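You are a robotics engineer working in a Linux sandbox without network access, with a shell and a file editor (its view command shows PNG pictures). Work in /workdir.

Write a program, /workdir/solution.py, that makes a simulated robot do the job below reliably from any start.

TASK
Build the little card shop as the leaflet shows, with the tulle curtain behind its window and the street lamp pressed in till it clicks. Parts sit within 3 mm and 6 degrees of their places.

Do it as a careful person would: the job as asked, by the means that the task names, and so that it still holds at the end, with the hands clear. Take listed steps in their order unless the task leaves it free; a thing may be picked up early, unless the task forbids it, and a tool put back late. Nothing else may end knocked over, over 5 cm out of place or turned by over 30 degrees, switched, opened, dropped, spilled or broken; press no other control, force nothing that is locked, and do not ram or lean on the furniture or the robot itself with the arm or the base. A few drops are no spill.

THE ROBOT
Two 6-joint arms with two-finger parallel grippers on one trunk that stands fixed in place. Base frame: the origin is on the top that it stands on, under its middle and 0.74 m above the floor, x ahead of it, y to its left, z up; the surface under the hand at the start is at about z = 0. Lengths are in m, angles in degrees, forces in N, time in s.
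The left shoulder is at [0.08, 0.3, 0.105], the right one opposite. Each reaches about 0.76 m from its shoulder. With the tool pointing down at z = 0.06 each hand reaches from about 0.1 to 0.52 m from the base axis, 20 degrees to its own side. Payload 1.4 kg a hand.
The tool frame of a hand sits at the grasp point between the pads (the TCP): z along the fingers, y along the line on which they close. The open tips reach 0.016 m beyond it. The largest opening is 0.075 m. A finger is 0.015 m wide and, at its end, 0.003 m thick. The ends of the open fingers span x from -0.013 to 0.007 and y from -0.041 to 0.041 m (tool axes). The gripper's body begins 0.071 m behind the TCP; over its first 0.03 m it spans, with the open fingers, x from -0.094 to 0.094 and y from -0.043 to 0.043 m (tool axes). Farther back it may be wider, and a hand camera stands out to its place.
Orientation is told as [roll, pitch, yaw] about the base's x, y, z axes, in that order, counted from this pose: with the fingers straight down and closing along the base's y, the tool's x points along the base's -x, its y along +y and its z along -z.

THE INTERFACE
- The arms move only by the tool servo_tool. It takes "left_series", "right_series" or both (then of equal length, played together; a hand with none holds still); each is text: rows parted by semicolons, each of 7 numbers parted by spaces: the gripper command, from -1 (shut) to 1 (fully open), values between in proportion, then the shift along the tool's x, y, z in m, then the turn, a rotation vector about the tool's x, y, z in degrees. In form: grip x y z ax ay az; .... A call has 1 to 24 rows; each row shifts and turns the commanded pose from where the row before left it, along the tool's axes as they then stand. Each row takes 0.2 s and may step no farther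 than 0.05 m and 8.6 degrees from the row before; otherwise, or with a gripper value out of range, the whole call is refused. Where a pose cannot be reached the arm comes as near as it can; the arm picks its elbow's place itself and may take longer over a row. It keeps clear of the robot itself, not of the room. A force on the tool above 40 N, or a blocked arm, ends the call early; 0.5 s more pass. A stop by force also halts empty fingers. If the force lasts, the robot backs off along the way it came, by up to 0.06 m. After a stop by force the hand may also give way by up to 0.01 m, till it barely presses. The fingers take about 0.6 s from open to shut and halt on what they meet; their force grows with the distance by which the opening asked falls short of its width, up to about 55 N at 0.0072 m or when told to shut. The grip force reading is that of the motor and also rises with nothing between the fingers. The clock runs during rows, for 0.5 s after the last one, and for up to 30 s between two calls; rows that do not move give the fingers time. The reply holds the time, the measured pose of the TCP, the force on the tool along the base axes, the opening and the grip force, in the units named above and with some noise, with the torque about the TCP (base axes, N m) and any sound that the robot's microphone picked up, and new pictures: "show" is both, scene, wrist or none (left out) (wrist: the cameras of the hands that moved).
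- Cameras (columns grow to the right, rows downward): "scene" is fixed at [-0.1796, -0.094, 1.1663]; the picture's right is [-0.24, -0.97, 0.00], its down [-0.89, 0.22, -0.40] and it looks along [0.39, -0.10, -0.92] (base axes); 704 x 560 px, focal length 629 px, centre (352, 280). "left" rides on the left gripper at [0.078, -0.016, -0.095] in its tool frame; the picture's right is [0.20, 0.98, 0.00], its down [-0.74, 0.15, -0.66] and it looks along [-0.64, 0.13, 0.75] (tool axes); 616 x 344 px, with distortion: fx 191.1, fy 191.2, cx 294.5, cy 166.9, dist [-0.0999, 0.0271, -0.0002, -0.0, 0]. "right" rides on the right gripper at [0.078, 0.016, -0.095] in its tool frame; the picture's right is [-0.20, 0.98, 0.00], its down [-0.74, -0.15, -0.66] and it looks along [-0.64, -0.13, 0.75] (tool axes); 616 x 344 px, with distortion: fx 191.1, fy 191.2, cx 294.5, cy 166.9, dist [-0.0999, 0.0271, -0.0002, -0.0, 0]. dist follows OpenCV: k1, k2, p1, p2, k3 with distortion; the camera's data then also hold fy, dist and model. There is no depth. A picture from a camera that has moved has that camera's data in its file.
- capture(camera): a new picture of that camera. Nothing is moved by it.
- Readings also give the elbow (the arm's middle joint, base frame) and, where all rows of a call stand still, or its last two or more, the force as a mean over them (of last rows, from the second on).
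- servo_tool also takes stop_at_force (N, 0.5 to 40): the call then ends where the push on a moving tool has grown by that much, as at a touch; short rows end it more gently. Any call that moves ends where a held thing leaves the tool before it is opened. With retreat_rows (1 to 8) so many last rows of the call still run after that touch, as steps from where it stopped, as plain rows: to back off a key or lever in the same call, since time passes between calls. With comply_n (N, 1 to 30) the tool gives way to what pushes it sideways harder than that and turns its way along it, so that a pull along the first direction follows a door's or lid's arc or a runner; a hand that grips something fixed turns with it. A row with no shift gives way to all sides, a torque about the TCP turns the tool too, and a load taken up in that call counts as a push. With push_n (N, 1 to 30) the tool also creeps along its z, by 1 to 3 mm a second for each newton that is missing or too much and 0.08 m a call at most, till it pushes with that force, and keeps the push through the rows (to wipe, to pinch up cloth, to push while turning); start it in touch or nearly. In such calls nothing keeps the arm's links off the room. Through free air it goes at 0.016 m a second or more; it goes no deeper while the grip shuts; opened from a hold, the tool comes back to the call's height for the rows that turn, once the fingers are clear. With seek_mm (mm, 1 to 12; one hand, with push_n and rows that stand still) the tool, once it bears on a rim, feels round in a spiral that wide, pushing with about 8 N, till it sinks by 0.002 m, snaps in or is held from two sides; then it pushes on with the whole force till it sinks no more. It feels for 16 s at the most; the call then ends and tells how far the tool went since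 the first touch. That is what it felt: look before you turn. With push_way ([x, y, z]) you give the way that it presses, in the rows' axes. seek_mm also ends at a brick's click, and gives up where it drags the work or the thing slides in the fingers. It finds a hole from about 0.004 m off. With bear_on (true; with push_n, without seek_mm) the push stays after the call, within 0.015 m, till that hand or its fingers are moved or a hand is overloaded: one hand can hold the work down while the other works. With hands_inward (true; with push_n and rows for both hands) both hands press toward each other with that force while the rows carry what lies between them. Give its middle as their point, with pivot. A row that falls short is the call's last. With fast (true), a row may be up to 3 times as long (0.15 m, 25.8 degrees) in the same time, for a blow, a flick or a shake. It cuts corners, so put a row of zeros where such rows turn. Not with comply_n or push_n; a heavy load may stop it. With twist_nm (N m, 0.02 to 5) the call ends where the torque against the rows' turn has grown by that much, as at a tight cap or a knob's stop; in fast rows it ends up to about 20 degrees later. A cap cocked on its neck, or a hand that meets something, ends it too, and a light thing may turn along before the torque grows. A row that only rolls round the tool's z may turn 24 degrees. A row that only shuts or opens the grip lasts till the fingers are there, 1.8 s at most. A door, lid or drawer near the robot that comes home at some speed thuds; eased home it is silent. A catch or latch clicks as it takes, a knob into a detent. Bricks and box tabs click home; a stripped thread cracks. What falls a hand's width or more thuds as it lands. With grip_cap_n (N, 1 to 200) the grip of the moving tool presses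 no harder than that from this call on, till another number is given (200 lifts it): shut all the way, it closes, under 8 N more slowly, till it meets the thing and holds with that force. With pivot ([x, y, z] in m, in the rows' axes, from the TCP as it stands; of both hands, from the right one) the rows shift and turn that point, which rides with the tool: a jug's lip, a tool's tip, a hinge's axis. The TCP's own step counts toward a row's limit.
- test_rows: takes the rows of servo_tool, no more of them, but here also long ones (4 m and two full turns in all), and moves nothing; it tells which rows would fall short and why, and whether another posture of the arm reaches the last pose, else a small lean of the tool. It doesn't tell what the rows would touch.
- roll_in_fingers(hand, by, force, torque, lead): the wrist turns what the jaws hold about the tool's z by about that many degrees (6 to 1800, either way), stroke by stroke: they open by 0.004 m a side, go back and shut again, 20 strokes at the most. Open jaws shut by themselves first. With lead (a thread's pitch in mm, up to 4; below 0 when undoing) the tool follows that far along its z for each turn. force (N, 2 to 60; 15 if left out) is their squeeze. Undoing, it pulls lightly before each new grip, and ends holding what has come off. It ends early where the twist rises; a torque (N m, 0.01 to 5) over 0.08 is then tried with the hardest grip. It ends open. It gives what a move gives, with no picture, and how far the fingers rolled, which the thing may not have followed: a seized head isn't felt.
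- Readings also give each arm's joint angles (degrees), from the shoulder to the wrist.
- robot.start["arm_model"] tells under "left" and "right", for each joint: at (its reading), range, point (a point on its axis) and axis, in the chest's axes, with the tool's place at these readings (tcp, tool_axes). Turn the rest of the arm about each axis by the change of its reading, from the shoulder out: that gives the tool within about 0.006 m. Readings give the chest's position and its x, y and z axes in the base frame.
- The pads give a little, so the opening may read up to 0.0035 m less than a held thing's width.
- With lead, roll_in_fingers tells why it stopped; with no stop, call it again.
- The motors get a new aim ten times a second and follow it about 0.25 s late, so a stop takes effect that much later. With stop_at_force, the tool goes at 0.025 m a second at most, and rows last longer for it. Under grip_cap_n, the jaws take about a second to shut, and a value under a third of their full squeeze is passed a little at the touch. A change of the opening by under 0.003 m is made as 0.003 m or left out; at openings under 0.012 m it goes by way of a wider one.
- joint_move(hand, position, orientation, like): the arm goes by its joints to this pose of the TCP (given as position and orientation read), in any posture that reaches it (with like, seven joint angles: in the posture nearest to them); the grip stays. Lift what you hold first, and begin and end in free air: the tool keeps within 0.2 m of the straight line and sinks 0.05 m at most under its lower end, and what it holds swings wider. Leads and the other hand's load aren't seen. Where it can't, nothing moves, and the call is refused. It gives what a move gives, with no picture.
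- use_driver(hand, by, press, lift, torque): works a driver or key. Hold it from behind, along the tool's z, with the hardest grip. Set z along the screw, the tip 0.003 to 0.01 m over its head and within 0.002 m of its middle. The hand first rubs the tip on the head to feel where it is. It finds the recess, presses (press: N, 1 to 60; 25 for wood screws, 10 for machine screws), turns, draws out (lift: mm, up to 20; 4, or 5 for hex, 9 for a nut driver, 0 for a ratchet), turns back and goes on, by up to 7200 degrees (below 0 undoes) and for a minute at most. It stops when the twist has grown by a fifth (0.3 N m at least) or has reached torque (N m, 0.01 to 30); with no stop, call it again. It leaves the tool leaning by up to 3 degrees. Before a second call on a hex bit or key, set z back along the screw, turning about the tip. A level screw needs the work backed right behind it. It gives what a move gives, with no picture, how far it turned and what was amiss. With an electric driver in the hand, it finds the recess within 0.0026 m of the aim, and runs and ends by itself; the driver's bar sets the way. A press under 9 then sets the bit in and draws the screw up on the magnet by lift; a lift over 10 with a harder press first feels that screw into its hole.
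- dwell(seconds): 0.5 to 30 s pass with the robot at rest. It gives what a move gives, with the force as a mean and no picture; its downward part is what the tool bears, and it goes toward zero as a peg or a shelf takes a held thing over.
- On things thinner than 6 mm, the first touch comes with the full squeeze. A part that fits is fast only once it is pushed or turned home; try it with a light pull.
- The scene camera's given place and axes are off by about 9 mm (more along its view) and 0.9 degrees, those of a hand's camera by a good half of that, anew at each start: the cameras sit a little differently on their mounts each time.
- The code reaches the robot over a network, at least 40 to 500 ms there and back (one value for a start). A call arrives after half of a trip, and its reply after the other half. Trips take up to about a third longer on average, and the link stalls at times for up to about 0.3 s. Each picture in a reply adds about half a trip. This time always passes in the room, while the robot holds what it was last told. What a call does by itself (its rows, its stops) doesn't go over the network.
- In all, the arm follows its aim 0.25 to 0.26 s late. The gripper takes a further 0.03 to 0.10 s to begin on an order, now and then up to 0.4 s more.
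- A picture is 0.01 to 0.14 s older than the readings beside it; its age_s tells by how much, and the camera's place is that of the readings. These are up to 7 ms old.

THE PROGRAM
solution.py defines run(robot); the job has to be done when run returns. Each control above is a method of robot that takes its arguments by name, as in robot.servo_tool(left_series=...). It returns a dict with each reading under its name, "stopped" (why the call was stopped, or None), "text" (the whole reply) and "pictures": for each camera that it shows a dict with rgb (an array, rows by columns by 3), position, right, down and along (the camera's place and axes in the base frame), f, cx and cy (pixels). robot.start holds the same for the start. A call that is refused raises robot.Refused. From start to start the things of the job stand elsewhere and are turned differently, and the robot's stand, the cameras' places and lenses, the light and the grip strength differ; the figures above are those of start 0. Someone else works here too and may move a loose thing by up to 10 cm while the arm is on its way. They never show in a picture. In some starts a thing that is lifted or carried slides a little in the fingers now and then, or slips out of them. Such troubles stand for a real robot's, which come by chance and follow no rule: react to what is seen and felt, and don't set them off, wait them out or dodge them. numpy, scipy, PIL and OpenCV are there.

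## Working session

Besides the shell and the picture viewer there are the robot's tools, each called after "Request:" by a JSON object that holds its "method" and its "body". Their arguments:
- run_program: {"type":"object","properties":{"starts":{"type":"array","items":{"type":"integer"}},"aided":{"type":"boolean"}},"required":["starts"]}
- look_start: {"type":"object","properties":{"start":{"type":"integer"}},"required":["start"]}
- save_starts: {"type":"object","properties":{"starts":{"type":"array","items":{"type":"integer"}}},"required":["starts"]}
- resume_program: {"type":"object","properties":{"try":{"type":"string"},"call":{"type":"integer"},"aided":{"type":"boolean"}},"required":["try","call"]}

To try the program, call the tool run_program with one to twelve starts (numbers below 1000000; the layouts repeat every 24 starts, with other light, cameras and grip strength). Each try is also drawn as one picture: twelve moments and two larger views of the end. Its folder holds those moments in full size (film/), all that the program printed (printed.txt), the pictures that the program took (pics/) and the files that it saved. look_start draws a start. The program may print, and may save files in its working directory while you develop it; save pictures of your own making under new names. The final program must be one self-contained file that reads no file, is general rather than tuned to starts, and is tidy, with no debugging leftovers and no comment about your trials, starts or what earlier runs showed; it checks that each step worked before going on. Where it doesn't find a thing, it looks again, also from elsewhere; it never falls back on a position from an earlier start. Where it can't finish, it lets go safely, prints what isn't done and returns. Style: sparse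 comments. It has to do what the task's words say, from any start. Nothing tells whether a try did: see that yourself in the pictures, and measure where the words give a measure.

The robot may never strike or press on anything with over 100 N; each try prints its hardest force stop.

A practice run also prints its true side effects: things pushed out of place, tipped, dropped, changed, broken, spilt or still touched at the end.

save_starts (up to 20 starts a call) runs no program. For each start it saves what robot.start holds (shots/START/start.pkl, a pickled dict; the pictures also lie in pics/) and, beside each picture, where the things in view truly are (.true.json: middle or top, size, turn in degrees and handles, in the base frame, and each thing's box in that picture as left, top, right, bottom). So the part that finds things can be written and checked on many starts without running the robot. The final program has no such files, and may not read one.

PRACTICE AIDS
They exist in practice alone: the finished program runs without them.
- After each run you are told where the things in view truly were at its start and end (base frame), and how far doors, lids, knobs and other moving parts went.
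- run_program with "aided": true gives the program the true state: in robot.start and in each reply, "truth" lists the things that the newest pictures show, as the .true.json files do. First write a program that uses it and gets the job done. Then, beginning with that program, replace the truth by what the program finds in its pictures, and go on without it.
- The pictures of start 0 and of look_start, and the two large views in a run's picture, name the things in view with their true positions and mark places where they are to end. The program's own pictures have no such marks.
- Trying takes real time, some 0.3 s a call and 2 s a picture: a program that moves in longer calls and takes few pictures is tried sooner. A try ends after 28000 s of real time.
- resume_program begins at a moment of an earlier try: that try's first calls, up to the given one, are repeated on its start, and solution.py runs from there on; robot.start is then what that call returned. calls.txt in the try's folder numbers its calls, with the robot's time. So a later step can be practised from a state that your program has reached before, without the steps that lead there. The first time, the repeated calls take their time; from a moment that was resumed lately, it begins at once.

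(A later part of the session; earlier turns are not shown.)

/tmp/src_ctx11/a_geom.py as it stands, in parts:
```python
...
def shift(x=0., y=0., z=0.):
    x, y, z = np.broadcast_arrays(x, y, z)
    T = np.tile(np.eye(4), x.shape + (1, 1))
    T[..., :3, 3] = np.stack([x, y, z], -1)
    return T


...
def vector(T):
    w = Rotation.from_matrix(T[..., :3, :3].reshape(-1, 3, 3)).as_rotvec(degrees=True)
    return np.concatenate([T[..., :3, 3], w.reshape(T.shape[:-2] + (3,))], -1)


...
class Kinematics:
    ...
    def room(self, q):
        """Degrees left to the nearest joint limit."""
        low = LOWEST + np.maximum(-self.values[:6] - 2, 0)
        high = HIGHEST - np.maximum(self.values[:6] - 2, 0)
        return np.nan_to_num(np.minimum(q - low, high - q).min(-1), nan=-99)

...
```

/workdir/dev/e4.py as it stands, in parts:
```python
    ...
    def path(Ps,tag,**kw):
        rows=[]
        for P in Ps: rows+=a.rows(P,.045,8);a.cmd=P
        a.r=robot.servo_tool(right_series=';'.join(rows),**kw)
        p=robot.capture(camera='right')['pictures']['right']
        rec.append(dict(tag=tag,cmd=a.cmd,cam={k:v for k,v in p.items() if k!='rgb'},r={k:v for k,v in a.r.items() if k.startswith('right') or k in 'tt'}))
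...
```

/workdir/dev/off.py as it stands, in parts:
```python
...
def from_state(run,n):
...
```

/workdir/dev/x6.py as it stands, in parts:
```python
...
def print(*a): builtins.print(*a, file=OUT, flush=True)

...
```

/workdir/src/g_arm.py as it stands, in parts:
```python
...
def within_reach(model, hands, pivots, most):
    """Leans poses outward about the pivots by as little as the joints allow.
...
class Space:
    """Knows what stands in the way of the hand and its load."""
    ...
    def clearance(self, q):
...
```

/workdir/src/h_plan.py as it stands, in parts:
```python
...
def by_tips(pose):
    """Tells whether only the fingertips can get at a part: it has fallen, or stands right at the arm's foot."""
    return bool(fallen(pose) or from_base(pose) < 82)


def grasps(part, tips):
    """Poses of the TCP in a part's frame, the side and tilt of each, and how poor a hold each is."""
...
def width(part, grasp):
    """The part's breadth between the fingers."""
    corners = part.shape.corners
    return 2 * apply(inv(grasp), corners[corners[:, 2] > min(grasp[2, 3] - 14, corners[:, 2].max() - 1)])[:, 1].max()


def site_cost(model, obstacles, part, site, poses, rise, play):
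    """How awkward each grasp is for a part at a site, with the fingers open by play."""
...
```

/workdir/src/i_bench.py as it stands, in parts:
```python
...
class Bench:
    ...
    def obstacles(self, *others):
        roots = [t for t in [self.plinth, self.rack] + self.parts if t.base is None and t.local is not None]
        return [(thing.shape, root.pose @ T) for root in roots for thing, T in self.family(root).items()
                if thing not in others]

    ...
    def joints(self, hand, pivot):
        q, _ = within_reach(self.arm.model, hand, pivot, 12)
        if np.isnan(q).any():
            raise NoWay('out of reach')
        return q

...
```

Request:
{"method": "run_program", "body": {"starts": [30,31,32,33,34,35,36,37,38,39,40,41], "aided": true}}

```text
start 30: the program ran to its end; ended at 1153 s after 675 calls; force stops 0; side effects: none; picture: runs/043_start30/film.png
truly, at the start (base frame, m): shop plinth middle [0.285, -0.32, 0.051], turned -90.0 degrees; striped rear wall middle [0.414, -0.07, 0.048], turned -86.0 degrees; short side wall middle [0.249, -0.122, 0.048], turned -86.0 degrees; short side wall middle [0.299, -0.038, 0.048], turned -86.0 degrees; shop front wall middle [0.358, -0.074, 0.048], turned -86.0 degrees; tulle curtain middle [0.193, -0.125, 0.045], turned -86.0 degrees; arched gate middle [0.185, -0.036, 0.04], turned -86.0 degrees; little dress form middle [0.417, -0.288, 0.035], turned 30.0 degrees; little shop counter middle [0.154, -0.274, 0.017], turned 148.0 degrees; little rose pot middle [0.344, -0.517, 0.016], turned 39.0 degrees; little rose pot middle [0.286, -0.51, 0.016], turned -66.0 degrees; lattice roof middle [0.382, -0.674, 0.023], turned 83.0 degrees; roof sign middle [0.242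, -0.037, 0.024], turned -86.0 degrees; brick chimney middle [0.136, -0.518, 0.017], turned 112.0 degrees; little street lamp middle [0.246, -0.641, 0.038], turned 111.0 degrees; blue house page middle [0.37, 0.345, 0.005], turned -92.0 degrees
truly, at the end (base frame, m): shop plinth middle [0.285, -0.32, 0.051], turned -91.0 degrees; striped rear wall middle [0.347, -0.321, 0.058], turned 89.0 degrees; shop front wall middle [0.263, -0.32, 0.058], turned -91.0 degrees; arched gate middle [0.246, -0.282, 0.042], turned 90.0 degrees; lattice roof middle [0.305, -0.321, 0.118], turned -92.0 degrees; roof sign middle [0.305, -0.305, 0.149], turned 88.0 degrees; little street lamp middle [0.226, -0.239, 0.046], turned -161.0 degrees; blue house page middle [0.37, 0.345, 0.005], turned -92.0 degrees; brass thumb nut middle [0.27, 0.18, 0.006], turned 90.0 degrees; shop-front cover middle [0.218, 0.3, 0.006], turned -88.0 degrees; card shop leaflet middle [0.57, -0.248, 0.133], turned -88.0 degrees; wooden spacer bead middle [0.218, 0.19, 0.005], turned 90.0 degrees; brass thumb nut middle [0.27, 0.124, 0.006], turned 90.0 degrees; scrapbook leaflet middle [0.579, 0.48, 0.133], turned -90.0 degrees; wooden spacer bead middle [0.218, 0.142, 0.005], turned 90.0 degrees; back cover middle [0.23, 0.48, 0.035], turned -90.0 degrees

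start 31: the program ran to its end; ended at 1770 s after 965 calls; force stops 0; side effects: none; picture: runs/043_start31/film.png
truly, at the start (base frame, m): shop plinth middle [0.277, -0.409, 0.051], turned -91.0 degrees; striped rear wall middle [0.441, -0.2, 0.048], turned -90.0 degrees; short side wall middle [0.273, -0.24, 0.048], turned -90.0 degrees; short side wall middle [0.329, -0.16, 0.048], turned -90.0 degrees; shop front wall middle [0.385, -0.2, 0.048], turned -90.0 degrees; tulle curtain middle [0.217, -0.24, 0.045], turned -90.0 degrees; arched gate middle [0.215, -0.15, 0.04], turned -90.0 degrees; little dress form middle [0.254, -0.595, 0.035], turned 125.0 degrees; little shop counter middle [0.142, -0.502, 0.017], turned -58.0 degrees; little rose pot middle [0.352, -0.561, 0.016], turned -112.0 degrees; little rose pot middle [0.399, -0.486, 0.016], turned -54.0 degrees; lattice roof middle [0.365, -0.708, 0.023], turned -90.0 degrees; roof sign middle [0.271, -0.155, 0.024], turned -90.0 degrees; brick chimney middle [0.058, -0.53, 0.017], turned 61.0 degrees; little street lamp middle [0.219, -0.68, 0.038], turned 113.0 degrees; blue house page middle [0.37, 0.245, 0.005], turned -92.0 degrees
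truly, at the end (base frame, m): shop plinth middle [0.277, -0.407, 0.051], turned -95.0 degrees; lattice roof middle [0.297, -0.409, 0.118], turned -94.0 degrees; brick chimney middle [0.294, -0.444, 0.148], turned 176.0 degrees; blue house page middle [0.37, 0.245, 0.005], turned -92.0 degrees; scrapbook leaflet middle [0.579, 0.38, 0.133], turned -90.0 degrees; back cover middle [0.23, 0.38, 0.035], turned -90.0 degrees; shop-front cover middle [0.218, 0.2, 0.006], turned -88.0 degrees; pink house page middle [0.37, 0.515, 0.005], turned -88.0 degrees; slotted panel stand middle [0.328, -0.2, 0.009], turned -90.0 degrees; brass thumb nut middle [0.27, 0.08, 0.006], turned 90.0 degrees; card shop leaflet middle [0.594, -0.425, 0.133], turned -89.0 degrees; wooden spacer bead middle [0.218, 0.09, 0.005], turned 90.0 degrees; brass thumb nut middle [0.27, 0.024, 0.006], turned 90.0 degrees; wooden spacer bead middle [0.168, 0.09, 0.005], turned 90.0 degrees; wooden spacer bead middle [0.218, 0.042, 0.005], turned 90.0 degrees; tulle curtain leaf middle [0.218, 0.56, 0.007], turned -92.0 degrees

start 32: the program ran to its end; ended at 1351 s after 837 calls; force stops 0; side effects: none; picture: runs/043_start32/film.png
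truly, at the start (base frame, m): shop plinth middle [0.331, -0.431, 0.051], turned -6.0 degrees; striped rear wall middle [0.435, -0.175, 0.048], turned -90.0 degrees; short side wall middle [0.267, -0.215, 0.048], turned -90.0 degrees; short side wall middle [0.323, -0.135, 0.048], turned -90.0 degrees; shop front wall middle [0.379, -0.175, 0.048], turned -90.0 degrees; tulle curtain middle [0.211, -0.215, 0.045], turned -90.0 degrees; arched gate middle [0.21, -0.125, 0.04], turned -90.0 degrees; little dress form middle [0.099, -0.497, 0.035], turned -52.0 degrees; little shop counter middle [0.056, -0.584, 0.017], turned 4.0 degrees; little rose pot middle [0.355, -0.295, 0.016], turned -101.0 degrees; little rose pot middle [0.188, -0.522, 0.016], turned 76.0 degrees; lattice roof middle [0.381, -0.678, 0.023], turned -81.0 degrees; roof sign middle [0.266, -0.13, 0.024], turned -90.0 degrees; brick chimney middle [0.242, -0.647, 0.017], turned 78.0 degrees; little street lamp middle [0.158, -0.689, 0.038], turned 80.0 degrees; blue house page middle [0.37, 0.245, 0.005], turned -92.0 degrees
truly, at the end (base frame, m): shop plinth middle [0.331, -0.43, 0.051], turned -8.0 degrees; striped rear wall middle [0.34, -0.369, 0.058], turned 172.0 degrees; short side wall middle [0.405, -0.42, 0.058], turned 82.0 degrees; short side wall middle [0.263, -0.4, 0.058], turned 82.0 degrees; shop front wall middle [0.328, -0.452, 0.058], turned -8.0 degrees; tulle curtain middle [0.356, -0.442, 0.047], turned 171.0 degrees; arched gate middle [0.288, -0.463, 0.042], turned 173.0 degrees; little dress form middle [0.359, -0.42, 0.043], turned -89.0 degrees; little shop counter middle [0.302, -0.391, 0.025], turned 172.0 degrees; little rose pot middle [0.368, -0.494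, 0.024], turned 71.0 degrees; little rose pot middle [0.329, -0.488, 0.024], turned 158.0 degrees; lattice roof middle [0.335, -0.41, 0.118], turned -7.0 degrees; roof sign middle [0.319, -0.408, 0.149], turned 174.0 degrees; brick chimney middle [0.37, -0.415, 0.148], turned 173.0 degrees; little street lamp middle [0.244, -0.478, 0.046], turned -32.0 degrees; blue house page middle [0.37, 0.245, 0.005], turned -92.0 degrees

start 33: the program ran to its end; ended at 1243 s after 724 calls; force stops 0; side effects: none; picture: runs/043_start33/film.png
truly, at the start (base frame, m): shop plinth middle [0.214, -0.43, 0.051], turned 85.0 degrees; striped rear wall middle [0.422, -0.192, 0.048], turned -83.0 degrees; short side wall middle [0.26, -0.251, 0.048], turned -83.0 degrees; short side wall middle [0.306, -0.165, 0.048], turned -83.0 degrees; shop front wall middle [0.367, -0.199, 0.048], turned -83.0 degrees; tulle curtain middle [0.204, -0.258, 0.045], turned -83.0 degrees; arched gate middle [0.193, -0.168, 0.04], turned -83.0 degrees; little dress form middle [0.432, -0.353, 0.035], turned 96.0 degrees; little shop counter middle [0.253, -0.611, 0.017], turned 20.0 degrees; little rose pot middle [0.388, -0.504, 0.016], turned 126.0 degrees; little rose pot middle [0.193, -0.672, 0.016], turned -58.0 degrees; lattice roof middle [0.377, -0.656, 0.023], turned 96.0 degrees; roof sign middle [0.249, -0.167, 0.024], turned -83.0 degrees; brick chimney middle [0.106, -0.619, 0.017], turned 105.0 degrees; little street lamp middle [0.237, -0.72, 0.038], turned 117.0 degrees; blue house page middle [0.37, 0.245, 0.005], turned -92.0 degrees
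truly, at the end (base frame, m): shop plinth middle [0.215, -0.429, 0.051], turned 85.0 degrees; striped rear wall middle [0.153, -0.423, 0.058], turned 85.0 degrees; little rose pot middle [0.273, -0.429, 0.024], turned 61.0 degrees; lattice roof middle [0.195, -0.428, 0.118], turned 84.0 degrees; roof sign middle [0.193, -0.443, 0.149], turned 83.0 degrees; brick chimney middle [0.199, -0.393, 0.148], turned -96.0 degrees; little street lamp middle [0.267, -0.515, 0.046], turned 36.0 degrees; blue house page middle [0.37, 0.245, 0.005], turned -92.0 degrees; scrapbook leaflet middle [0.579, 0.38, 0.133], turned -90.0 degrees; back cover middle [0.23, 0.38, 0.035], turned -90.0 degrees; shop-front cover middle [0.218, 0.2, 0.006], turned -88.0 degrees; pink house page middle [0.37, 0.515, 0.005], turned -88.0 degrees; card shop leaflet middle [0.571, -0.433, 0.133], turned -92.0 degrees; slotted panel stand middle [0.309, -0.205, 0.009], turned -83.0 degrees; brass thumb nut middle [0.27, 0.08, 0.006], turned 90.0 degrees; wooden spacer bead middle [0.218, 0.09, 0.005], turned 90.0 degrees

start 34: the program did not end by itself; ended at 215 s after 93 calls; force stops 0; side effects: none; picture: runs/043_start34/film.png
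truly, at the start (base frame, m): shop plinth middle [0.335, -0.303, 0.051], turned -83.0 degrees; striped rear wall middle [0.404, -0.082, 0.048], turned -90.0 degrees; short side wall middle [0.236, -0.123, 0.048], turned -90.0 degrees; short side wall middle [0.292, -0.043, 0.048], turned -90.0 degrees; shop front wall middle [0.348, -0.083, 0.048], turned -90.0 degrees; tulle curtain middle [0.18, -0.123, 0.045], turned -90.0 degrees; arched gate middle [0.178, -0.033, 0.04], turned -90.0 degrees; little dress form middle [0.134, -0.412, 0.035], turned -51.0 degrees; little shop counter middle [0.229, -0.509, 0.017], turned 165.0 degrees; little rose pot middle [0.108, -0.644, 0.016], turned 75.0 degrees; little rose pot middle [0.172, -0.462, 0.016], turned -80.0 degrees; lattice roof middle [0.384, -0.57, 0.023], turned -81.0 degrees; roof sign middle [0.234, -0.038, 0.024], turned -90.0 degrees; brick chimney middle [0.205, -0.397, 0.017], turned -136.0 degrees; little street lamp middle [0.277, -0.634, 0.038], turned 67.0 degrees; blue house page middle [0.37, 0.345, 0.005], turned -92.0 degrees
truly, at the end (base frame, m): shop plinth middle [0.335, -0.303, 0.051], turned -83.0 degrees; striped rear wall middle [0.404, -0.082, 0.048], turned -90.0 degrees; short side wall middle [0.236, -0.123, 0.048], turned -90.0 degrees; short side wall middle [0.292, -0.043, 0.048], turned -90.0 degrees; shop front wall middle [0.348, -0.083, 0.048], turned -90.0 degrees; tulle curtain middle [0.18, -0.123, 0.045], turned -90.0 degrees; arched gate middle [0.178, -0.033, 0.04], turned -90.0 degrees; little shop counter middle [0.229, -0.509, 0.017], turned 165.0 degrees; little rose pot middle [0.108, -0.644, 0.016], turned 75.0 degrees; little rose pot middle [0.172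, -0.462, 0.016], turned -80.0 degrees; lattice roof middle [0.384, -0.57, 0.023], turned -81.0 degrees; roof sign middle [0.234, -0.038, 0.024], turned -90.0 degrees; brick chimney middle [0.205, -0.397, 0.017], turned -136.0 degrees; little street lamp middle [0.277, -0.634, 0.038], turned 67.0 degrees; blue house page middle [0.37, 0.345, 0.005], turned -92.0 degrees; brass thumb nut middle [0.27, 0.18, 0.006], turned 90.0 degrees

start 35: the program ran to its end; ended at 7815 s after 5012 calls; force stops 0; side effects: none; picture: runs/043_start35/film.png
truly, at the start (base frame, m): shop plinth middle [0.132, -0.477, 0.051], turned -176.0 degrees; striped rear wall middle [0.425, -0.223, 0.048], turned -100.0 degrees; short side wall middle [0.253, -0.233, 0.048], turned -100.0 degrees; short side wall middle [0.322, -0.164, 0.048], turned -100.0 degrees; shop front wall middle [0.37, -0.213, 0.048], turned -100.0 degrees; tulle curtain middle [0.198, -0.223, 0.045], turned -100.0 degrees; arched gate middle [0.212, -0.134, 0.04], turned -100.0 degrees; little dress form middle [0.324, -0.545, 0.035], turned 112.0 degrees; little shop counter middle [0.377, -0.6, 0.017], turned 103.0 degrees; little rose pot middle [0.399, -0.4, 0.016], turned -37.0 degrees; little rose pot middle [0.069, -0.646, 0.016], turned 105.0 degrees; lattice roof middle [0.388, -0.728, 0.023], turned -176.0 degrees; roof sign middle [0.267, -0.149, 0.024], turned -100.0 degrees; brick chimney middle [0.313, -0.429, 0.017], turned -14.0 degrees; little street lamp middle [0.206, -0.692, 0.038], turned 98.0 degrees; blue house page middle [0.37, 0.245, 0.005], turned -92.0 degrees
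truly, at the end (base frame, m): shop plinth middle [0.131, -0.479, 0.051], turned -177.0 degrees; striped rear wall middle [0.134, -0.541, 0.058], turned -177.0 degrees; short side wall middle [0.06, -0.502, 0.058], turned 93.0 degrees; short side wall middle [0.204, -0.496, 0.058], turned 93.0 degrees; shop front wall middle [0.13, -0.457, 0.058], turned -177.0 degrees; tulle curtain middle [0.104, -0.472, 0.047], turned 4.0 degrees; arched gate middle [0.167, -0.438, 0.042], turned 4.0 degrees; little dress form middle [0.106, -0.494, 0.043], turned 82.0 degrees; little shop counter middle [0.166, -0.51, 0.025], turned 3.0 degrees; little rose pot middle [0.399, -0.4, 0.016], turned -37.0 degrees; little rose pot middle [0.122, -0.421, 0.024], turned 156.0 degrees; lattice roof middle [0.388, -0.728, 0.023], turned -176.0 degrees; roof sign middle [0.266, -0.149, 0.024], turned -100.0 degrees; little street lamp middle [0.206, -0.692, 0.038], turned 98.0 degrees; blue house page middle [0.37, 0.245, 0.005], turned -92.0 degrees; scrapbook leaflet middle [0.579, 0.38, 0.133], turned -90.0 degrees

start 36: the program ran to its end; ended at 1828 s after 998 calls; force stops 0; side effects: none; picture: runs/043_start36/film.png
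truly, at the start (base frame, m): shop plinth middle [0.334, -0.369, 0.051], turned 99.0 degrees; striped rear wall middle [0.357, -0.094, 0.048], turned -79.0 degrees; short side wall middle [0.2, -0.166, 0.048], turned -79.0 degrees; short side wall middle [0.24, -0.076, 0.048], turned -79.0 degrees; shop front wall middle [0.302, -0.105, 0.048], turned -79.0 degrees; tulle curtain middle [0.145, -0.177, 0.045], turned -79.0 degrees; arched gate middle [0.126, -0.089, 0.04], turned -79.0 degrees; little dress form middle [0.355, -0.542, 0.035], turned -26.0 degrees; little shop counter middle [0.16, -0.627, 0.017], turned 163.0 degrees; little rose pot middle [0.434, -0.155, 0.016], turned -84.0 degrees; little rose pot middle [0.166, -0.528, 0.016], turned -15.0 degrees; lattice roof middle [0.404, -0.667, 0.023], turned 83.0 degrees; roof sign middle [0.182, -0.083, 0.024], turned -79.0 degrees; brick chimney middle [0.463, -0.427, 0.017], turned -75.0 degrees; little street lamp middle [0.242, -0.62, 0.038], turned 92.0 degrees; blue house page middle [0.37, 0.345, 0.005], turned -92.0 degrees
truly, at the end (base frame, m): shop plinth middle [0.334, -0.369, 0.051], turned 99.0 degrees; striped rear wall middle [0.272, -0.379, 0.058], turned 99.0 degrees; little rose pot middle [0.39, -0.354, 0.024], turned -167.0 degrees; little rose pot middle [0.383, -0.314, 0.024], turned 127.0 degrees; lattice roof middle [0.314, -0.372, 0.118], turned 100.0 degrees; roof sign middle [0.182, -0.083, 0.024], turned -79.0 degrees; brick chimney middle [0.463, -0.427, 0.017], turned -75.0 degrees; little street lamp middle [0.406, -0.438, 0.046], turned -12.0 degrees; blue house page middle [0.37, 0.345, 0.005], turned -92.0 degrees; brass thumb nut middle [0.27, 0.18, 0.006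], turned 90.0 degrees; shop-front cover middle [0.218, 0.3, 0.006], turned -88.0 degrees; wooden spacer bead middle [0.218, 0.19, 0.005], turned 90.0 degrees; card shop leaflet middle [0.591, -0.32, 0.133], turned -90.0 degrees; brass thumb nut middle [0.27, 0.124, 0.006], turned 90.0 degrees; scrapbook leaflet middle [0.579, 0.48, 0.133], turned -90.0 degrees; wooden spacer bead middle [0.218, 0.142, 0.005], turned 90.0 degrees

start 37: the program ran to its end; ended at 1774 s after 1129 calls; force stops 0; side effects: none; picture: runs/043_start37/film.png
truly, at the start (base frame, m): shop plinth middle [0.293, -0.381, 0.051], turned 180.0 degrees; striped rear wall middle [0.36, -0.118, 0.048], turned -86.0 degrees; short side wall middle [0.195, -0.168, 0.048], turned -86.0 degrees; short side wall middle [0.245, -0.085, 0.048], turned -86.0 degrees; shop front wall middle [0.304, -0.121, 0.048], turned -86.0 degrees; tulle curtain middle [0.139, -0.171, 0.045], turned -86.0 degrees; arched gate middle [0.132, -0.082, 0.04], turned -86.0 degrees; little dress form middle [0.202, -0.498, 0.035], turned 89.0 degrees; little shop counter middle [0.158, -0.549, 0.017], turned -147.0 degrees; little rose pot middle [0.439, -0.253, 0.016], turned -157.0 degrees; little rose pot middle [0.104, -0.547, 0.016], turned -58.0 degrees; lattice roof middle [0.356, -0.628, 0.023], turned 92.0 degrees; roof sign middle [0.188, -0.083, 0.024], turned -86.0 degrees; brick chimney middle [0.099, -0.483, 0.017], turned 58.0 degrees; little street lamp middle [0.221, -0.658, 0.038], turned 72.0 degrees; blue house page middle [0.37, 0.295, 0.005], turned -92.0 degrees
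truly, at the end (base frame, m): shop plinth middle [0.293, -0.381, 0.051], turned -180.0 degrees; shop front wall middle [0.292, -0.36, 0.058], turned -180.0 degrees; arched gate middle [0.331, -0.342, 0.042], turned -178.0 degrees; little rose pot middle [0.286, -0.324, 0.024], turned 23.0 degrees; little rose pot middle [0.247, -0.324, 0.024], turned -179.0 degrees; lattice roof middle [0.293, -0.401, 0.118], turned 179.0 degrees; roof sign middle [0.309, -0.402, 0.149], turned 178.0 degrees; little street lamp middle [0.373, -0.321, 0.046], turned 102.0 degrees; blue house page middle [0.37, 0.295, 0.005], turned -92.0 degrees; shop-front cover middle [0.218, 0.25, 0.006], turned -88.0 degrees; scrapbook leaflet middle [0.579, 0.43, 0.133], turned -90.0 degrees; card shop leaflet middle [0.58, -0.318, 0.133], turned -91.0 degrees; brass thumb nut middle [0.27, 0.13, 0.006], turned 90.0 degrees; back cover middle [0.23, 0.43, 0.035], turned -90.0 degrees; wooden spacer bead middle [0.218, 0.14, 0.005], turned 90.0 degrees; brass thumb nut middle [0.27, 0.074, 0.006], turned 90.0 degrees

start 38: the program ran to its end; ended at 1881 s after 1094 calls; force stops 0; side effects: none; picture: runs/043_start38/film.png
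truly, at the start (base frame, m): shop plinth middle [0.3, -0.352, 0.051], turned 84.0 degrees; striped rear wall middle [0.428, -0.115, 0.048], turned -101.0 degrees; short side wall middle [0.256, -0.121, 0.048], turned -101.0 degrees; short side wall middle [0.327, -0.054, 0.048], turned -101.0 degrees; shop front wall middle [0.374, -0.104, 0.048], turned -101.0 degrees; tulle curtain middle [0.201, -0.11, 0.045], turned -101.0 degrees; arched gate middle [0.217, -0.021, 0.04], turned -101.0 degrees; little dress form middle [0.457, -0.283, 0.035], turned -130.0 degrees; little shop counter middle [0.149, -0.429, 0.017], turned 40.0 degrees; little rose pot middle [0.446, -0.353, 0.016], turned -65.0 degrees; little rose pot middle [0.22, -0.555, 0.016], turned -166.0 degrees; lattice roof middle [0.401, -0.57, 0.023], turned -101.0 degrees; roof sign middle [0.271, -0.037, 0.024], turned -101.0 degrees; brick chimney middle [0.165, -0.271, 0.017], turned 147.0 degrees; little street lamp middle [0.18, -0.514, 0.038], turned 90.0 degrees; blue house page middle [0.37, 0.345, 0.005], turned -92.0 degrees
truly, at the end (base frame, m): shop plinth middle [0.299, -0.351, 0.051], turned 83.0 degrees; striped rear wall middle [0.238, -0.344, 0.058], turned 83.0 degrees; short side wall middle [0.288, -0.277, 0.058], turned 173.0 degrees; short side wall middle [0.271, -0.42, 0.058], turned 173.0 degrees; shop front wall middle [0.321, -0.354, 0.058], turned 83.0 degrees; tulle curtain middle [0.31, -0.326, 0.047], turned -98.0 degrees; arched gate middle [0.333, -0.393, 0.042], turned -96.0 degrees; little dress form middle [0.288, -0.323, 0.043], turned -121.0 degrees; little rose pot middle [0.358, -0.352, 0.024], turned -148.0 degrees; little rose pot middle [0.363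, -0.312, 0.024], turned -98.0 degrees; lattice roof middle [0.401, -0.57, 0.023], turned -101.0 degrees; roof sign middle [0.271, -0.037, 0.024], turned -101.0 degrees; brick chimney middle [0.165, -0.271, 0.017], turned 147.0 degrees; little street lamp middle [0.349, -0.438, 0.046], turned 85.0 degrees; blue house page middle [0.37, 0.345, 0.005], turned -92.0 degrees; brass thumb nut middle [0.27, 0.18, 0.006], turned 90.0 degrees

start 39: the program ran to its end; ended at 1577 s after 893 calls; force stops 0; side effects: none; picture: runs/043_start39/film.png
truly, at the start (base frame, m): shop plinth middle [0.282, -0.385, 0.051], turned 8.0 degrees; striped rear wall middle [0.407, -0.185, 0.048], turned -89.0 degrees; short side wall middle [0.24, -0.226, 0.048], turned -89.0 degrees; short side wall middle [0.295, -0.146, 0.048], turned -89.0 degrees; shop front wall middle [0.351, -0.185, 0.048], turned -89.0 degrees; arched gate middle [0.181, -0.137, 0.04], turned -89.0 degrees; little dress form middle [0.043, -0.624, 0.035], turned 74.0 degrees; little shop counter middle [0.377, -0.722, 0.017], turned 162.0 degrees; little rose pot middle [0.07, -0.48, 0.016], turned -83.0 degrees; little rose pot middle [0.303, -0.56, 0.016], turned -71.0 degrees; lattice roof middle [0.405, -0.597, 0.023], turned -83.0 degrees; roof sign middle [0.238, -0.141, 0.024], turned -89.0 degrees; brick chimney middle [0.005, -0.734, 0.017], turned -146.0 degrees; little street lamp middle [0.27, -0.686, 0.038], turned 112.0 degrees; blue house page middle [0.37, 0.245, 0.005], turned -92.0 degrees; slotted panel stand middle [0.294, -0.186, 0.009], turned -89.0 degrees
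truly, at the end (base frame, m): shop plinth middle [0.282, -0.385, 0.051], turned 8.0 degrees; short side wall middle [0.207, -0.376, 0.058], turned 98.0 degrees; shop front wall middle [0.285, -0.407, 0.058], turned 8.0 degrees; arched gate middle [0.249, -0.43, 0.042], turned -173.0 degrees; little rose pot middle [0.335, -0.436, 0.024], turned -91.0 degrees; little rose pot middle [0.296, -0.442, 0.024], turned -169.0 degrees; lattice roof middle [0.279, -0.365, 0.118], turned 9.0 degrees; roof sign middle [0.263, -0.368, 0.149], turned -170.0 degrees; brick chimney middle [0.314, -0.36, 0.148], turned -81.0 degrees; little street lamp middle [0.211, -0.456, 0.046], turned 70.0 degrees; blue house page middle [0.37, 0.245, 0.005], turned -92.0 degrees; scrapbook leaflet middle [0.579, 0.38, 0.133], turned -90.0 degrees; back cover middle [0.23, 0.38, 0.035], turned -90.0 degrees; shop-front cover middle [0.218, 0.2, 0.006], turned -88.0 degrees; pink house page middle [0.37, 0.515, 0.005], turned -88.0 degrees; slotted panel stand middle [0.293, -0.186, 0.009], turned -89.0 degrees

start 40: the program ran to its end; ended at 683 s after 379 calls; force stops 0; side effects: none; picture: runs/043_start40/film.png
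truly, at the start (base frame, m): shop plinth middle [0.332, -0.299, 0.051], turned -14.0 degrees; striped rear wall middle [0.422, -0.092, 0.048], turned -95.0 degrees; short side wall middle [0.251, -0.117, 0.048], turned -95.0 degrees; short side wall middle [0.314, -0.043, 0.048], turned -95.0 degrees; shop front wall middle [0.366, -0.087, 0.048], turned -95.0 degrees; arched gate middle [0.202, -0.023, 0.04], turned -95.0 degrees; little dress form middle [0.101, -0.535, 0.035], turned 69.0 degrees; little shop counter middle [0.161, -0.373, 0.017], turned -172.0 degrees; little rose pot middle [0.217, -0.511, 0.016], turned 149.0 degrees; little rose pot middle [0.039, -0.577, 0.016], turned 21.0 degrees; lattice roof middle [0.394, -0.521, 0.023], turned -85.0 degrees; brick chimney middle [0.037, -0.47, 0.017], turned 79.0 degrees; little street lamp middle [0.372, -0.637, 0.038], turned 81.0 degrees; blue house page middle [0.37, 0.345, 0.005], turned -92.0 degrees; card shop leaflet middle [0.586, -0.33, 0.133], turned -93.0 degrees; brass thumb nut middle [0.27, 0.18, 0.006], turned 90.0 degrees
truly, at the end (base frame, m): shop plinth middle [0.332, -0.298, 0.051], turned -14.0 degrees; striped rear wall middle [0.346, -0.238, 0.058], turned 166.0 degrees; short side wall middle [0.406, -0.296, 0.058], turned -104.0 degrees; short side wall middle [0.267, -0.261, 0.058], turned -104.0 degrees; shop front wall middle [0.366, -0.087, 0.048], turned -95.0 degrees; tulle curtain middle [0.356, -0.312, 0.047], turned 166.0 degrees; arched gate middle [0.286, -0.327, 0.042], turned 168.0 degrees; little dress form middle [0.36, -0.291, 0.043], turned -170.0 degrees; little shop counter middle [0.306, -0.257, 0.025], turned 167.0 degrees; little rose pot middle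 [0.217, -0.511, 0.016], turned 149.0 degrees; little rose pot middle [0.039, -0.577, 0.016], turned 21.0 degrees; lattice roof middle [0.394, -0.521, 0.023], turned -85.0 degrees; brick chimney middle [0.037, -0.47, 0.017], turned 79.0 degrees; little street lamp middle [0.372, -0.637, 0.038], turned 81.0 degrees; blue house page middle [0.37, 0.345, 0.005], turned -92.0 degrees; brass thumb nut middle [0.27, 0.18, 0.006], turned 90.0 degrees

start 41: the program ran to its end; ended at 1550 s after 956 calls; force stops 0; side effects: none; picture: runs/043_start41/film.png
truly, at the start (base frame, m): shop plinth middle [0.279, -0.433, 0.051], turned -88.0 degrees; striped rear wall middle [0.432, -0.193, 0.048], turned -90.0 degrees; short side wall middle [0.264, -0.232, 0.048], turned -90.0 degrees; short side wall middle [0.321, -0.153, 0.048], turned -90.0 degrees; shop front wall middle [0.377, -0.193, 0.048], turned -90.0 degrees; tulle curtain middle [0.208, -0.232, 0.045], turned -90.0 degrees; arched gate middle [0.207, -0.142, 0.04], turned -90.0 degrees; little dress form middle [0.115, -0.422, 0.035], turned -75.0 degrees; little shop counter middle [0.177, -0.658, 0.017], turned 44.0 degrees; little rose pot middle [0.438, -0.411, 0.016], turned -67.0 degrees; little rose pot middle [0.249, -0.582, 0.016], turned -36.0 degrees; lattice roof middle [0.401, -0.667, 0.023], turned -101.0 degrees; roof sign middle [0.263, -0.147, 0.024], turned -90.0 degrees; brick chimney middle [0.167, -0.595, 0.017], turned -125.0 degrees; little street lamp middle [0.238, -0.68, 0.038], turned 68.0 degrees; blue house page middle [0.37, 0.245, 0.005], turned -92.0 degrees
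truly, at the end (base frame, m): shop plinth middle [0.279, -0.433, 0.051], turned -88.0 degrees; short side wall middle [0.301, -0.504, 0.058], turned -178.0 degrees; shop front wall middle [0.257, -0.433, 0.058], turned -88.0 degrees; arched gate middle [0.238, -0.396, 0.042], turned 93.0 degrees; little rose pot middle [0.221, -0.44, 0.024], turned 70.0 degrees; little rose pot middle [0.222, -0.481, 0.024], turned 162.0 degrees; lattice roof middle [0.299, -0.431, 0.118], turned -89.0 degrees; roof sign middle [0.298, -0.415, 0.149], turned -90.0 degrees; brick chimney middle [0.299, -0.466, 0.148], turned -89.0 degrees; little street lamp middle [0.216, -0.355, 0.046], turned -17.0 degrees; blue house page middle [0.37, 0.245, 0.005], turned -92.0 degrees; scrapbook leaflet middle [0.579, 0.38, 0.133], turned -90.0 degrees; back cover middle [0.23, 0.38, 0.035], turned -90.0 degrees; shop-front cover middle [0.218, 0.2, 0.006], turned -88.0 degrees; pink house page middle [0.37, 0.515, 0.005], turned -88.0 degrees; slotted panel stand middle [0.317, -0.193, 0.009], turned -91.0 degrees
```

```bash
cd /workdir && python dev/sum.py 43
```

```text
start30 slid front wall[ 0. 1.25 -1.25] | The shop is built. | t 1152.3
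start31 BAD curtain [0, -6, 0] t11 | The curtain redo | BAD curtain [0, -6, 0] t11 | The curtain redo | BAD curtain [-1, -6, 0] t11 | The curtain redo | BAD curtain [-1, -6, 0] t11 | The curtain redo | BAD curtain [0, -7, 0] t11 | The curtain redo | BAD curtain [0, -6, 0] t11 | The curtain redo | BAD curtain [-1, -7, 0] t11 | The curtain redo | lamp x3 | The shop is built. | t 1769.9
start32 BAD curtain [0, -6, 0] t11 | The curtain redo | BAD curtain [0, 7, 0] t11 | The curtain redo | BAD curtain [0, -6, 0] t11 | The curtain redo | BAD curtain [1, 3, 0] t4 | The curtain redo | slid roof[ 0.5 5.25 -1.25] | The shop is built. | t 1351.1
start33 BAD curtain [1, -6, 0] t11 | The curtain redo | The sign redo | The shop is built. | t 1242.2
start34 
start35 slid counter[-0.25 2. -1. ] | curtain x8 | BAD curtain [0, 7, 0] t11 | The curtain redo | slid left wall[ 0.25 3.25 -1. ] | !the arm would meet the | T:right pot: no grasp will do. | Stopping: the right pot could not be set in. | Not done: right pot, lamp, roof, chimney, sign. | t 7814.2
start36 BAD curtain [0, -6, 0] t11 | The curtain redo | T:left wall: the rack is not where it was. | slid right wall[ 0.25 6. -1.75] | left pot x5 | T:lamp: it did not click. | slid lamp[-0.25 -0.5 0.25] | T:lamp: the lamp is not where it was. | T:lamp: it did not click. | slid lamp[-0.25 -2. 1.5 ] | T:lamp: the lamp is not where it was. | T:lamp: stopped in row 7 (right hand): the held thing left the tool; the commanded pose is | T:chimney: no grasp will do. | Stopping: the chimney could not be set in. | Not done: chimney, sign. | t 1827.0
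start37 curtain x5 | left wall x6 | BAD curtain [1, 6, 0] t11 | The curtain redo | left pot x4 | right pot x5 | BAD curtain [0, 6, 0] t11 | The curtain redo | front wall x6 | slid front wall[0. 0. 1.5] | T:roof: the fingers did not close on it. | T:roof: the roof is not where it was. | sign x4 | The shop is built. | t 1773.3
start38 rear wall x10 | slid left wall[ 0. 3.25 -0.5 ] | BAD curtain [-1, 7, 0] t11 | The curtain redo | T:gate: the plinth is not where it was. | T:gate: the gate is nowhere to be seen. | Stopping: the gate could not be set in. | Not done: gate, roof, chimney, sign. | t 1880.5
start39 !the arm would meet the | curtain x6 | BAD curtain [0, 6, 0] t11 | The curtain redo | T:lamp: it did not click. | slid lamp[ 0.5 -3.5 1. ] | T:lamp: the lamp is not where it was. | T:lamp: it did not click. | T:lamp: the lamp is not where it was. | The shop is built. | t 1576.5
start40 !the arm would meet the | T:front wall: no grasp will do. | Stopping: the front wall could not be set in. | Not done: front wall, left pot, right pot, lamp, roof, chimney, sign. | t 682.7
start41 slid rear wall[ 0. 3.5 -2. ] | BAD curtain [0, -7, 0] t11 | The curtain redo | roof x16 | T:roof: it would not go in. | T:roof: the roof is not where it was. | The sign redo | The shop is built. | t 1549.5
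```

```bash
cd /workdir && ls -la runs/043_start34 | head; cat runs/043_start34/printed.txt | tail -5; tail -3 runs/043_start34/dev.txt; tail -3 runs/043_start34/calls.txt; dmesg 2>/dev/null | tail -3; echo; grep -n "^==\|^T\|!!" runs/043_start35/dev.txt | sed -n '9,24p' | cut -c1-200; echo; grep -n "^==\|^T\|!!" runs/043_start40/dev.txt | cut -c1-200 | tail -9
```

```text
total 1700
drwxr-xr-x   4 agent agent    4096 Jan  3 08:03 .
drwxr-xr-x 128 agent agent    4096 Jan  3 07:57 ..
-rw-r--r--   1 agent agent    1865 Jan  1  1970 calls.txt
-rw-r--r--   1 agent agent     500 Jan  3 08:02 dev.txt
drwxr-xr-x   2 agent agent    4096 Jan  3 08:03 film
-rw-r--r--   1 agent agent 1610107 Jan  1  1970 film.png
drwxr-xr-x   2 agent agent    4096 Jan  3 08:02 pics
-rw-r--r--   1 agent agent       0 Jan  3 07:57 printed.txt
-rw-r--r--   1 agent agent  102041 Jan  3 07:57 solution.py
   locate rack 30 0.33 [274.08 -75.79  -0.81 -89.34]
   search rack 0.52 0.36 tilt 0
   locate rack 38 0.41 [273.81 -76.02  -0.08 -89.38]
91 205.2 s servo_tool
92 210.7 s servo_tool
93 215.3 s servo_tool

116:== gate cost 0.3 tilt 5 [ 0.  0. 60.] to [-38. -39.  16.] pic 100 call 448
130:== front wall cost 2.1 tilt -10 [-32.   0.  76.] to [  0. -22. 101.] pic 114 call 506
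142:== left pot cost 7.9 tilt 20 [ 0.  0. 27.] to [  6. -58.  16.] pic 122 call 565
151:   !! call 594 None ["right hand out of reach, approached as far as the arm can: row 3 (row 3: the arm would meet the robot's body; short by 0.004 m and 1.0 degrees)"]
154:Trouble with the right pot: no grasp will do.
156:Trouble with the right pot: no grasp will do.
158:Trouble with the right pot: no grasp will do.
160:Trouble with the right pot: no grasp will do.
162:Trouble with the right pot: no grasp will do.
164:Trouble with the right pot: no grasp will do.
166:Trouble with the right pot: no grasp will do.

78:== right wall cost 2.7 tilt -25 [ 0.  0. 70.] to [ 72.  20. 101.] pic 79 call 282
90:== gate cost 0.1 tilt -0 [ 0.  0. 60.] to [-38. -39.  16.] pic 87 call 317
104:Trouble with the front wall: no grasp will do.
106:Trouble with the front wall: no grasp will do.
108:Trouble with the front wall: no grasp will do.
110:Trouble with the front wall: no grasp will do.
112:Trouble with the front wall: no grasp will do.
114:Trouble with the front wall: no grasp will do.
116:Trouble with the front wall: no grasp will do.
```

```bash
cd /workdir && cat > dev/tmp/g1.py <<'E'
import sys;sys.path.insert(0,'/workdir/dev')
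from off import *
b=from_state(sys.argv[1],99999);p=b.by[sys.argv[2]];m=b.arm.model;print(vector(p.pose),vector(b.plinth.pose),m.values[:6],p.sway)
poses,side,tilt,cost=grasps(p,by_tips(p.pose));obs=b.obstacles(p)
def why(site,rise,play):
    sites, hands = shift(z=[0, rise]) @ site, site @ poses
    q, lean = within_reach(m, sites[:, None] @ poses, sites[:, None, :3, 3], 4)
    ok=np.isfinite(q).all((0,2));rolled = m.room(q + np.sign(q) * [0, 0, 0, 0, 0, 4]).min(0)>=1
    print('reach',ok.sum(),'rolled',rolled.sum(),'finite',np.isfinite(site_cost(m,obs,p,site,poses,rise,play)).sum())
    for s in np.unique(side):
        k=np.flatnonzero((side==s)&(np.abs(poses[:,:3,3]-poses[0,:3,3]).max(1)<.1));qq=m.joints(hands[k])
        sp=Space(m,obs,width(p,poses[k[0]])+play)
        print(s,'q6',np.nanmean(qq[:,5]).round(),' '.join('%d:%.0f/%.0f'%(tilt[i],sp.clearance(q[0,i])[0],q[0,i,5]) for i in k if ok[i]))
why(p.pose,p.depth+6,p.play);why(p.home.pose,p.home.depth+4,11)
E
python dev/tmp/g1.py 43_36 chimney; python dev/tmp/g1.py 43_40 "front wall"
```

```text
[ 470.87 -438.33    0.15    0.     -0.     15.22] [ 341.3  -379.08   -0.06    0.01    0.01   98.16] [-0.    0.1   0.09 -2.63  2.75 -3.54] 0
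reach 81 rolled 75 finite 0
0.0 q6 -24.0 -55:-21/-26 -50:-21/-27 -45:-21/-29 -40:-21/-29 -35:-21/-30 -30:-21/-30 -25:-21/-30 -20:-20/-30 -15:-20/-29 -10:-15/-29 -5:-25/-28 0:-34/-27 5:-43/-26 10:-44/-25
90.0 q6 -119.0 0:-5/-115 5:-5/-113 10:-5/-112 15:-5/-110 20:-5/-109 25:-5/-108 30:-5/-107 35:-5/-107 40:-5/-106 45:-8/-106 50:-11/-107 55:-15/-108
180.0 q6 150.0 
270.0 q6 52.0 -55:-5/61 -50:-5/62 -45:-5/62 -40:-5/62 -35:-5/62 -30:-5/61 -25:-5/61 -20:-5/60 -15:-5/59 -10:-5/58 -5:-6/57 0:-6/55 5:-9/54 10:-14/52 15:-15/51
reach 73 rolled 73 finite 73
0.0 q6 -97.0 -5:4/-98 0:5/-95 5:4/-92 10:4/-89 15:4/-86 20:3/-83 25:3/-80 30:3/-76 35:4/-73 40:4/-70 45:4/-66 50:5/-62 55:5/-58
90.0 q6 163.0 
180.0 q6 67.0 -55:5/105 -50:4/99 -45:4/95 -40:4/91 -35:4/87 -30:3/84 -25:3/81 -20:3/78 -15:3/75 -10:4/72 -5:4/69 0:5/67 5:4/64
270.0 q6 -11.0 -55:5/-16 -50:6/-16 -45:5/-16 -40:4/-16 -35:4/-16 -30:3/-16 -25:4/-15 -20:4/-15 -15:3/-14 -10:4/-14 -5:4/-13 0:5/-12
[368.49 -87.91   5.79   0.02   0.15 -95.02] [ 336.51 -298.55   -0.12    0.02   -0.02  -13.81] [ 0.    0.27 -0.19 -1.04 -0.1  -0.55] 0
reach 101 rolled 92 finite 71
0.0 q6 130.0 
180.0 q6 -41.0 -55:-1/-48 -50:-2/-49 -45:2/-50 -40:10/-50 -35:17/-50 -30:22/-50 -25:26/-49 -20:30/-48 -15:30/-47 -10:30/-46 -5:30/-45 0:30/-44 5:30/-42 10:30/-41
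reach 71 rolled 71 finite 46
0.0 q6 9.0 -55:2/11 -50:2/11 -45:2/12 -40:2/12 -35:2/11 -30:2/11 -25:2/11 -20:1/11 -15:1/10 -10:1/10 -5:1/10 0:1/9
180.0 q6 -168.0 
```

```bash
cd /workdir && grep -n -A16 "clicked" runs/043_start38/dev.txt | cut -c1-170; for s in 36 39; do echo; sed -n '/^== lamp/,/^== roof/p' runs/043_start$s/dev.txt | grep -v "plinth \[" | cut -c1-150 | head -52; done
```

```text
190: clicked TRUE [-0.26 -0.23 -0.    1.  ] tilt 0
191- examine curtain 0.68 [-1.2  0.3  0.6  0.7 -0.3 -0.9] TRUE [  0.15   0.13  -0.   179.  ] tilt 0 pic 170 2
192-   plinth [ 285.89 -349.72    0.75   83.16] [ 34.   144.19  59.43  31.     7.17]
193- examine gate 0.37 [ 1.  -0.9  0.1 -0.5  0.2  0.3] TRUE [   0.46    0.13   -0.   -179.  ] tilt 0 pic 176 6
194-   search gate 0.00 0.00 tilt 0
195-   search gate 0.00 0.00 tilt 0
196-   search gate 0.00 0.00 tilt 0
197-   search gate 0.00 0.00 tilt 0
198-Trouble with the gate: the gate is nowhere to be seen.
199- recover 790 204
200-   search gate 0.00 0.00 tilt 0
201-   search gate 0.00 0.00 tilt 0
202-   search gate 0.00 0.00 tilt 0
203-   search gate 0.00 0.00 tilt 0
204-Trouble with the gate: the gate is nowhere to be seen.
205- recover 850 232
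206-   search gate 0.00 0.00 tilt 0

== lamp cost 0.8 tilt -0 [ 0.  0. 23.] to [-80. -60.  16.] pic 162 call 627
   locate lamp 162 0.71 [ 245.69 -629.22    0.17    0.  ]
   locate lamp 163 0.67 [ 246.32 -628.92    0.16   -0.  ]
   take [-1.06 -0.51 -0.17  0.83 -0.62  0.  ] [-1.06 -0.51 -0.17  0.83 -0.62  0.  ]
   gap 16.3 force 59 call 639
   lower -2 [ 0.55 -1.05  1.65 -0.36 -0.41  0.03] F [0.6, -0.2, 3.5]
   lower 2 [ 0.03 -0.04  1.77 -0.31  0.16  0.13] F [-1.0, 0.8, -1.4]
   press 8 [-1.23 -0.12  0.83 -0.45  0.42  0.23] F [3.3, -1.5, 9.9]
   press 14 [-9.86 -0.49 -1.31 -0.54  1.93  0.3 ] F [1.7, -1.0, 14.9]
   press 20 [-24.19  -8.56  -6.4   -2.39   5.12   0.44] F [0.9, -1.5, 17.4]
Trouble with the lamp: it did not click.
 recover 668 170
   load 170 0.06 0.19 [-0.25 -0.5   0.25] SLID
   lower -3 [-1.39  0.52 -2.13 -0.05  0.17  0.08] F [-0.2, -0.5, 0.6]
== lamp cost 0.8 tilt -0 [ 0.  0. 23.] to [-80. -60.  16.] pic 172 call 679
   locate lamp 172 0.27 [  96.   -618.      0.      6.46]
   locate lamp 174 0.23 [  96.   -618.      0.      6.46]
Trouble with the lamp: the lamp is not where it was.
 recover 688 175
   search lamp 0.36 0.16 tilt 0
   search lamp 0.59 0.57 tilt 89
   locate lamp 186 0.46 [ 105.01 -611.79    8.27 -109.3 ]
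== lamp cost 6.5 tilt -60 [-9.53  0.   71.5 ] to [  96. -618.    0.] pic 187 call 718
   locate lamp 187 0.73 [ 105.61 -610.17    7.81 -110.48]
   locate lamp 188 0.69 [ 106.06 -609.99    6.97 -109.88]
   take [-0.16 -0.52  0.47 -1.53  0.07  0.19] [-0.16 -0.52  0.47 -1.53  0.07  0.19]
   gap 15.0 force 59 call 731
   lower -3 [ 4.27 -8.21  0.09 -0.68 -0.45  0.01] F [1.1, 0.3, 3.5]
== lamp cost 0.8 tilt -0 [ 0.  0. 23.] to [-80. -60.  16.] pic 193 call 741
   locate lamp 193 0.78 [  86.41 -614.93   -0.03 -128.54]
   locate lamp 194 0.79 [  85.92 -614.91   -0.01 -128.54]
   take [ 1.63 -0.66  0.07  0.2   0.36 -0.  ] [ 1.63 -0.66  0.07  0.2   0.36 -0.  ]
   gap 16.3 force 59 call 756
   load 199 0.13 0.18 [0.   7.25 7.  ] 
   lower -2 [ 0.49 -0.76  0.96 -0.29  0.01  0.08] F [1.3, -0.5, 3.6]
   lower 2 [ 0.72 -2.53  0.85  0.14  0.12 -0.02] F [-2.4, 1.2, -1.4]
   press 8 [ 2.15 -2.24  0.52  0.28  0.11  0.19] F [-2.9, 0.7, 6.2]
   press 14 [ 1.87 -0.4  -0.06  0.63  0.16  0.29] F [0.2, -0.7, 12.8]
   press 20 [-6.6  13.36 -5.42  3.68  1.71  0.52] F [3.6, -2.5, 18.2]
Trouble with the lamp: it did not click.
 recover 783 201
   load 201 0.07 0.33 [-0.25 -2.    1.5 ] SLID
   lower -3 [-2.95 -2.2  -0.88 -0.17  0.28  0.05] F [0.9, -1.4, 0.9]
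== lamp cost 0.8 tilt -0 [ 0.  0. 23.] to [-80. -60.  16.] pic 203 call 794
   locate lamp 203 0.25 [  96.   -618.      0.     66.46]
   locate lamp 205 0.18 [  96.   -618.      0.     66.46]
Trouble with the lamp: the lamp is not where it was.
 recover 802 206
   search lamp 0.28 0.19 tilt 0
   search lamp 0.58 0.50 tilt 91
   locate lamp 217 0.62 [ 104.81 -620.77    8.2  -115.75]
== lamp cost 7.5 tilt -60 [-9.53  0.   71.5 ] to [  96. -618.    0.] pic 218 call 833

== lamp cost 0.8 tilt -0 [ 0.  0. 23.] to [-80. -60.  16.] pic 141 call 553
   locate lamp 141 0.72 [ 261.3  -691.8    -0.03   -0.  ]
   locate lamp 142 0.74 [ 261.77 -691.63   -0.01   -0.  ]
   take [-1.02 -0.08  1.59 -0.36  0.02 -0.  ] [-1.02 -0.08  1.59 -0.36  0.02 -0.  ]
   gap 16.5 force 55 call 565
   lower -2 [ 0.62  0.04  0.69 -0.07  0.1   0.21] F [1.8, -1.5, 5.0]
   lower 2 [ 0.5  -0.83  1.79 -0.2  -0.09  0.31] F [0.8, -0.3, -1.2]
   press 8 [ 1.8  -1.59  1.7  -0.29 -0.35  0.41] F [1.1, -0.2, 9.5]
   press 14 [ 1.2  -5.76  0.46 -1.13 -0.19  0.33] F [0.9, -0.7, 12.7]
   press 20 [ -5.8  -11.78  -1.99  -2.54   1.46   0.09] F [2.7, 0.1, 16.0]
Trouble with the lamp: it did not click.
 recover 587 149
   load 149 0.12 0.24 [ 0.5 -3.5  1. ] SLID
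   lower -3 [ 0.82 -2.85  0.97 -0.23 -0.02  0.01] F [-0.1, -0.5, 4.8]
== lamp cost 0.8 tilt -0 [ 0.  0. 23.] to [-80. -60.  16.] pic 151 call 598
   locate lamp 151 0.31 [  96.   -618.      0.   -143.54]
   locate lamp 153 0.25 [  96.   -618.      0.   -143.54]
Trouble with the lamp: the lamp is not where it was.
 recover 607 154
   search lamp 0.33 0.21 tilt 0
   search lamp 0.60 0.79 tilt 91
   locate lamp 165 0.63 [  93.06 -622.63    9.94   65.89]
== lamp cost 6.0 tilt 60 [-9.53  0.   71.5 ] to [  96. -618.    0.] pic 166 call 637
   locate lamp 166 0.82 [  92.29 -622.7     9.     66.08]
   locate lamp 167 0.77 [  92.8  -622.91    8.87   66.3 ]
   take [ 0.28  0.31 -1.09 -1.94  0.26 -0.15] [ 0.28  0.31 -1.09 -1.94  0.26 -0.15]
   gap 15.0 force 54 call 651
   lower -3 [ 0.05  2.54  0.21 -0.1  -0.22  0.08] F [0.8, -0.5, 2.4]
== lamp cost 0.8 tilt -0 [ 0.  0. 23.] to [-80. -60.  16.] pic 172 call 661
   locate lamp 172 0.81 [  97.37 -615.07   -0.04  -23.54]
   locate lamp 173 0.81 [  97.28 -615.39   -0.05  -23.54]
   take [-1.33  0.19  0.21  0.58 -0.06  0.  ] [-1.33  0.19  0.21  0.58 -0.06  0.  ]
   gap 16.5 force 55 call 672
   lower -2 [-0.04 -0.52  1.28 -0.23  0.12 -0.03] F [0.3, -1.6, 4.7]
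   lower 2 [ 0.26 -0.71  1.68 -0.04  0.04 -0.02] F [-0.9, 1.0, -1.4]
   press 8 [-1.3  -0.65  0.89 -0.01  0.32 -0.02] F [0.0, 0.4, 8.7]
   press 14 [-1.13  1.16  0.42  0.49  0.35 -0.31] F [0.0, -0.5, 11.9]
   press 20 [ 3.86 13.03 -3.36  2.99 -0.68 -0.43] F [1.0, 0.4, 16.5]
Trouble with the lamp: it did not click.
 recover 694 180
   load 180 0.32 0.36 [-1.25  2.    5.5 ] 
   load 181 0.27 0.34 [-0.25 -0.75 -0.25] 
   lower -3 [-0.3  -1.4  -2.79 -0.17 -0.01  0.02] F [-0.8, -0.5, 0.7]
== lamp cost 0.8 tilt -0 [ 0.  0. 23.] to [-80. -60.  16.] pic 182 call 705
   locate lamp 182 0.24 [  96.   -618.      0.    111.46]
   locate lamp 184 0.26 [  96.   -618.      0.    111.46]
Trouble with the lamp: the lamp is not where it was.
 recover 713 185
   search lamp 0.53 0.73 tilt 0
   locate lamp 190 0.80 [ 111.62 -617.47    0.7    -0.  ]
== lamp cost 0.7 tilt -0 [ 0.  0. 23.] to [-80. -60.  16.] pic 191 call 729
   locate lamp 191 0.81 [ 110.5  -617.58    0.65   -0.  ]
```

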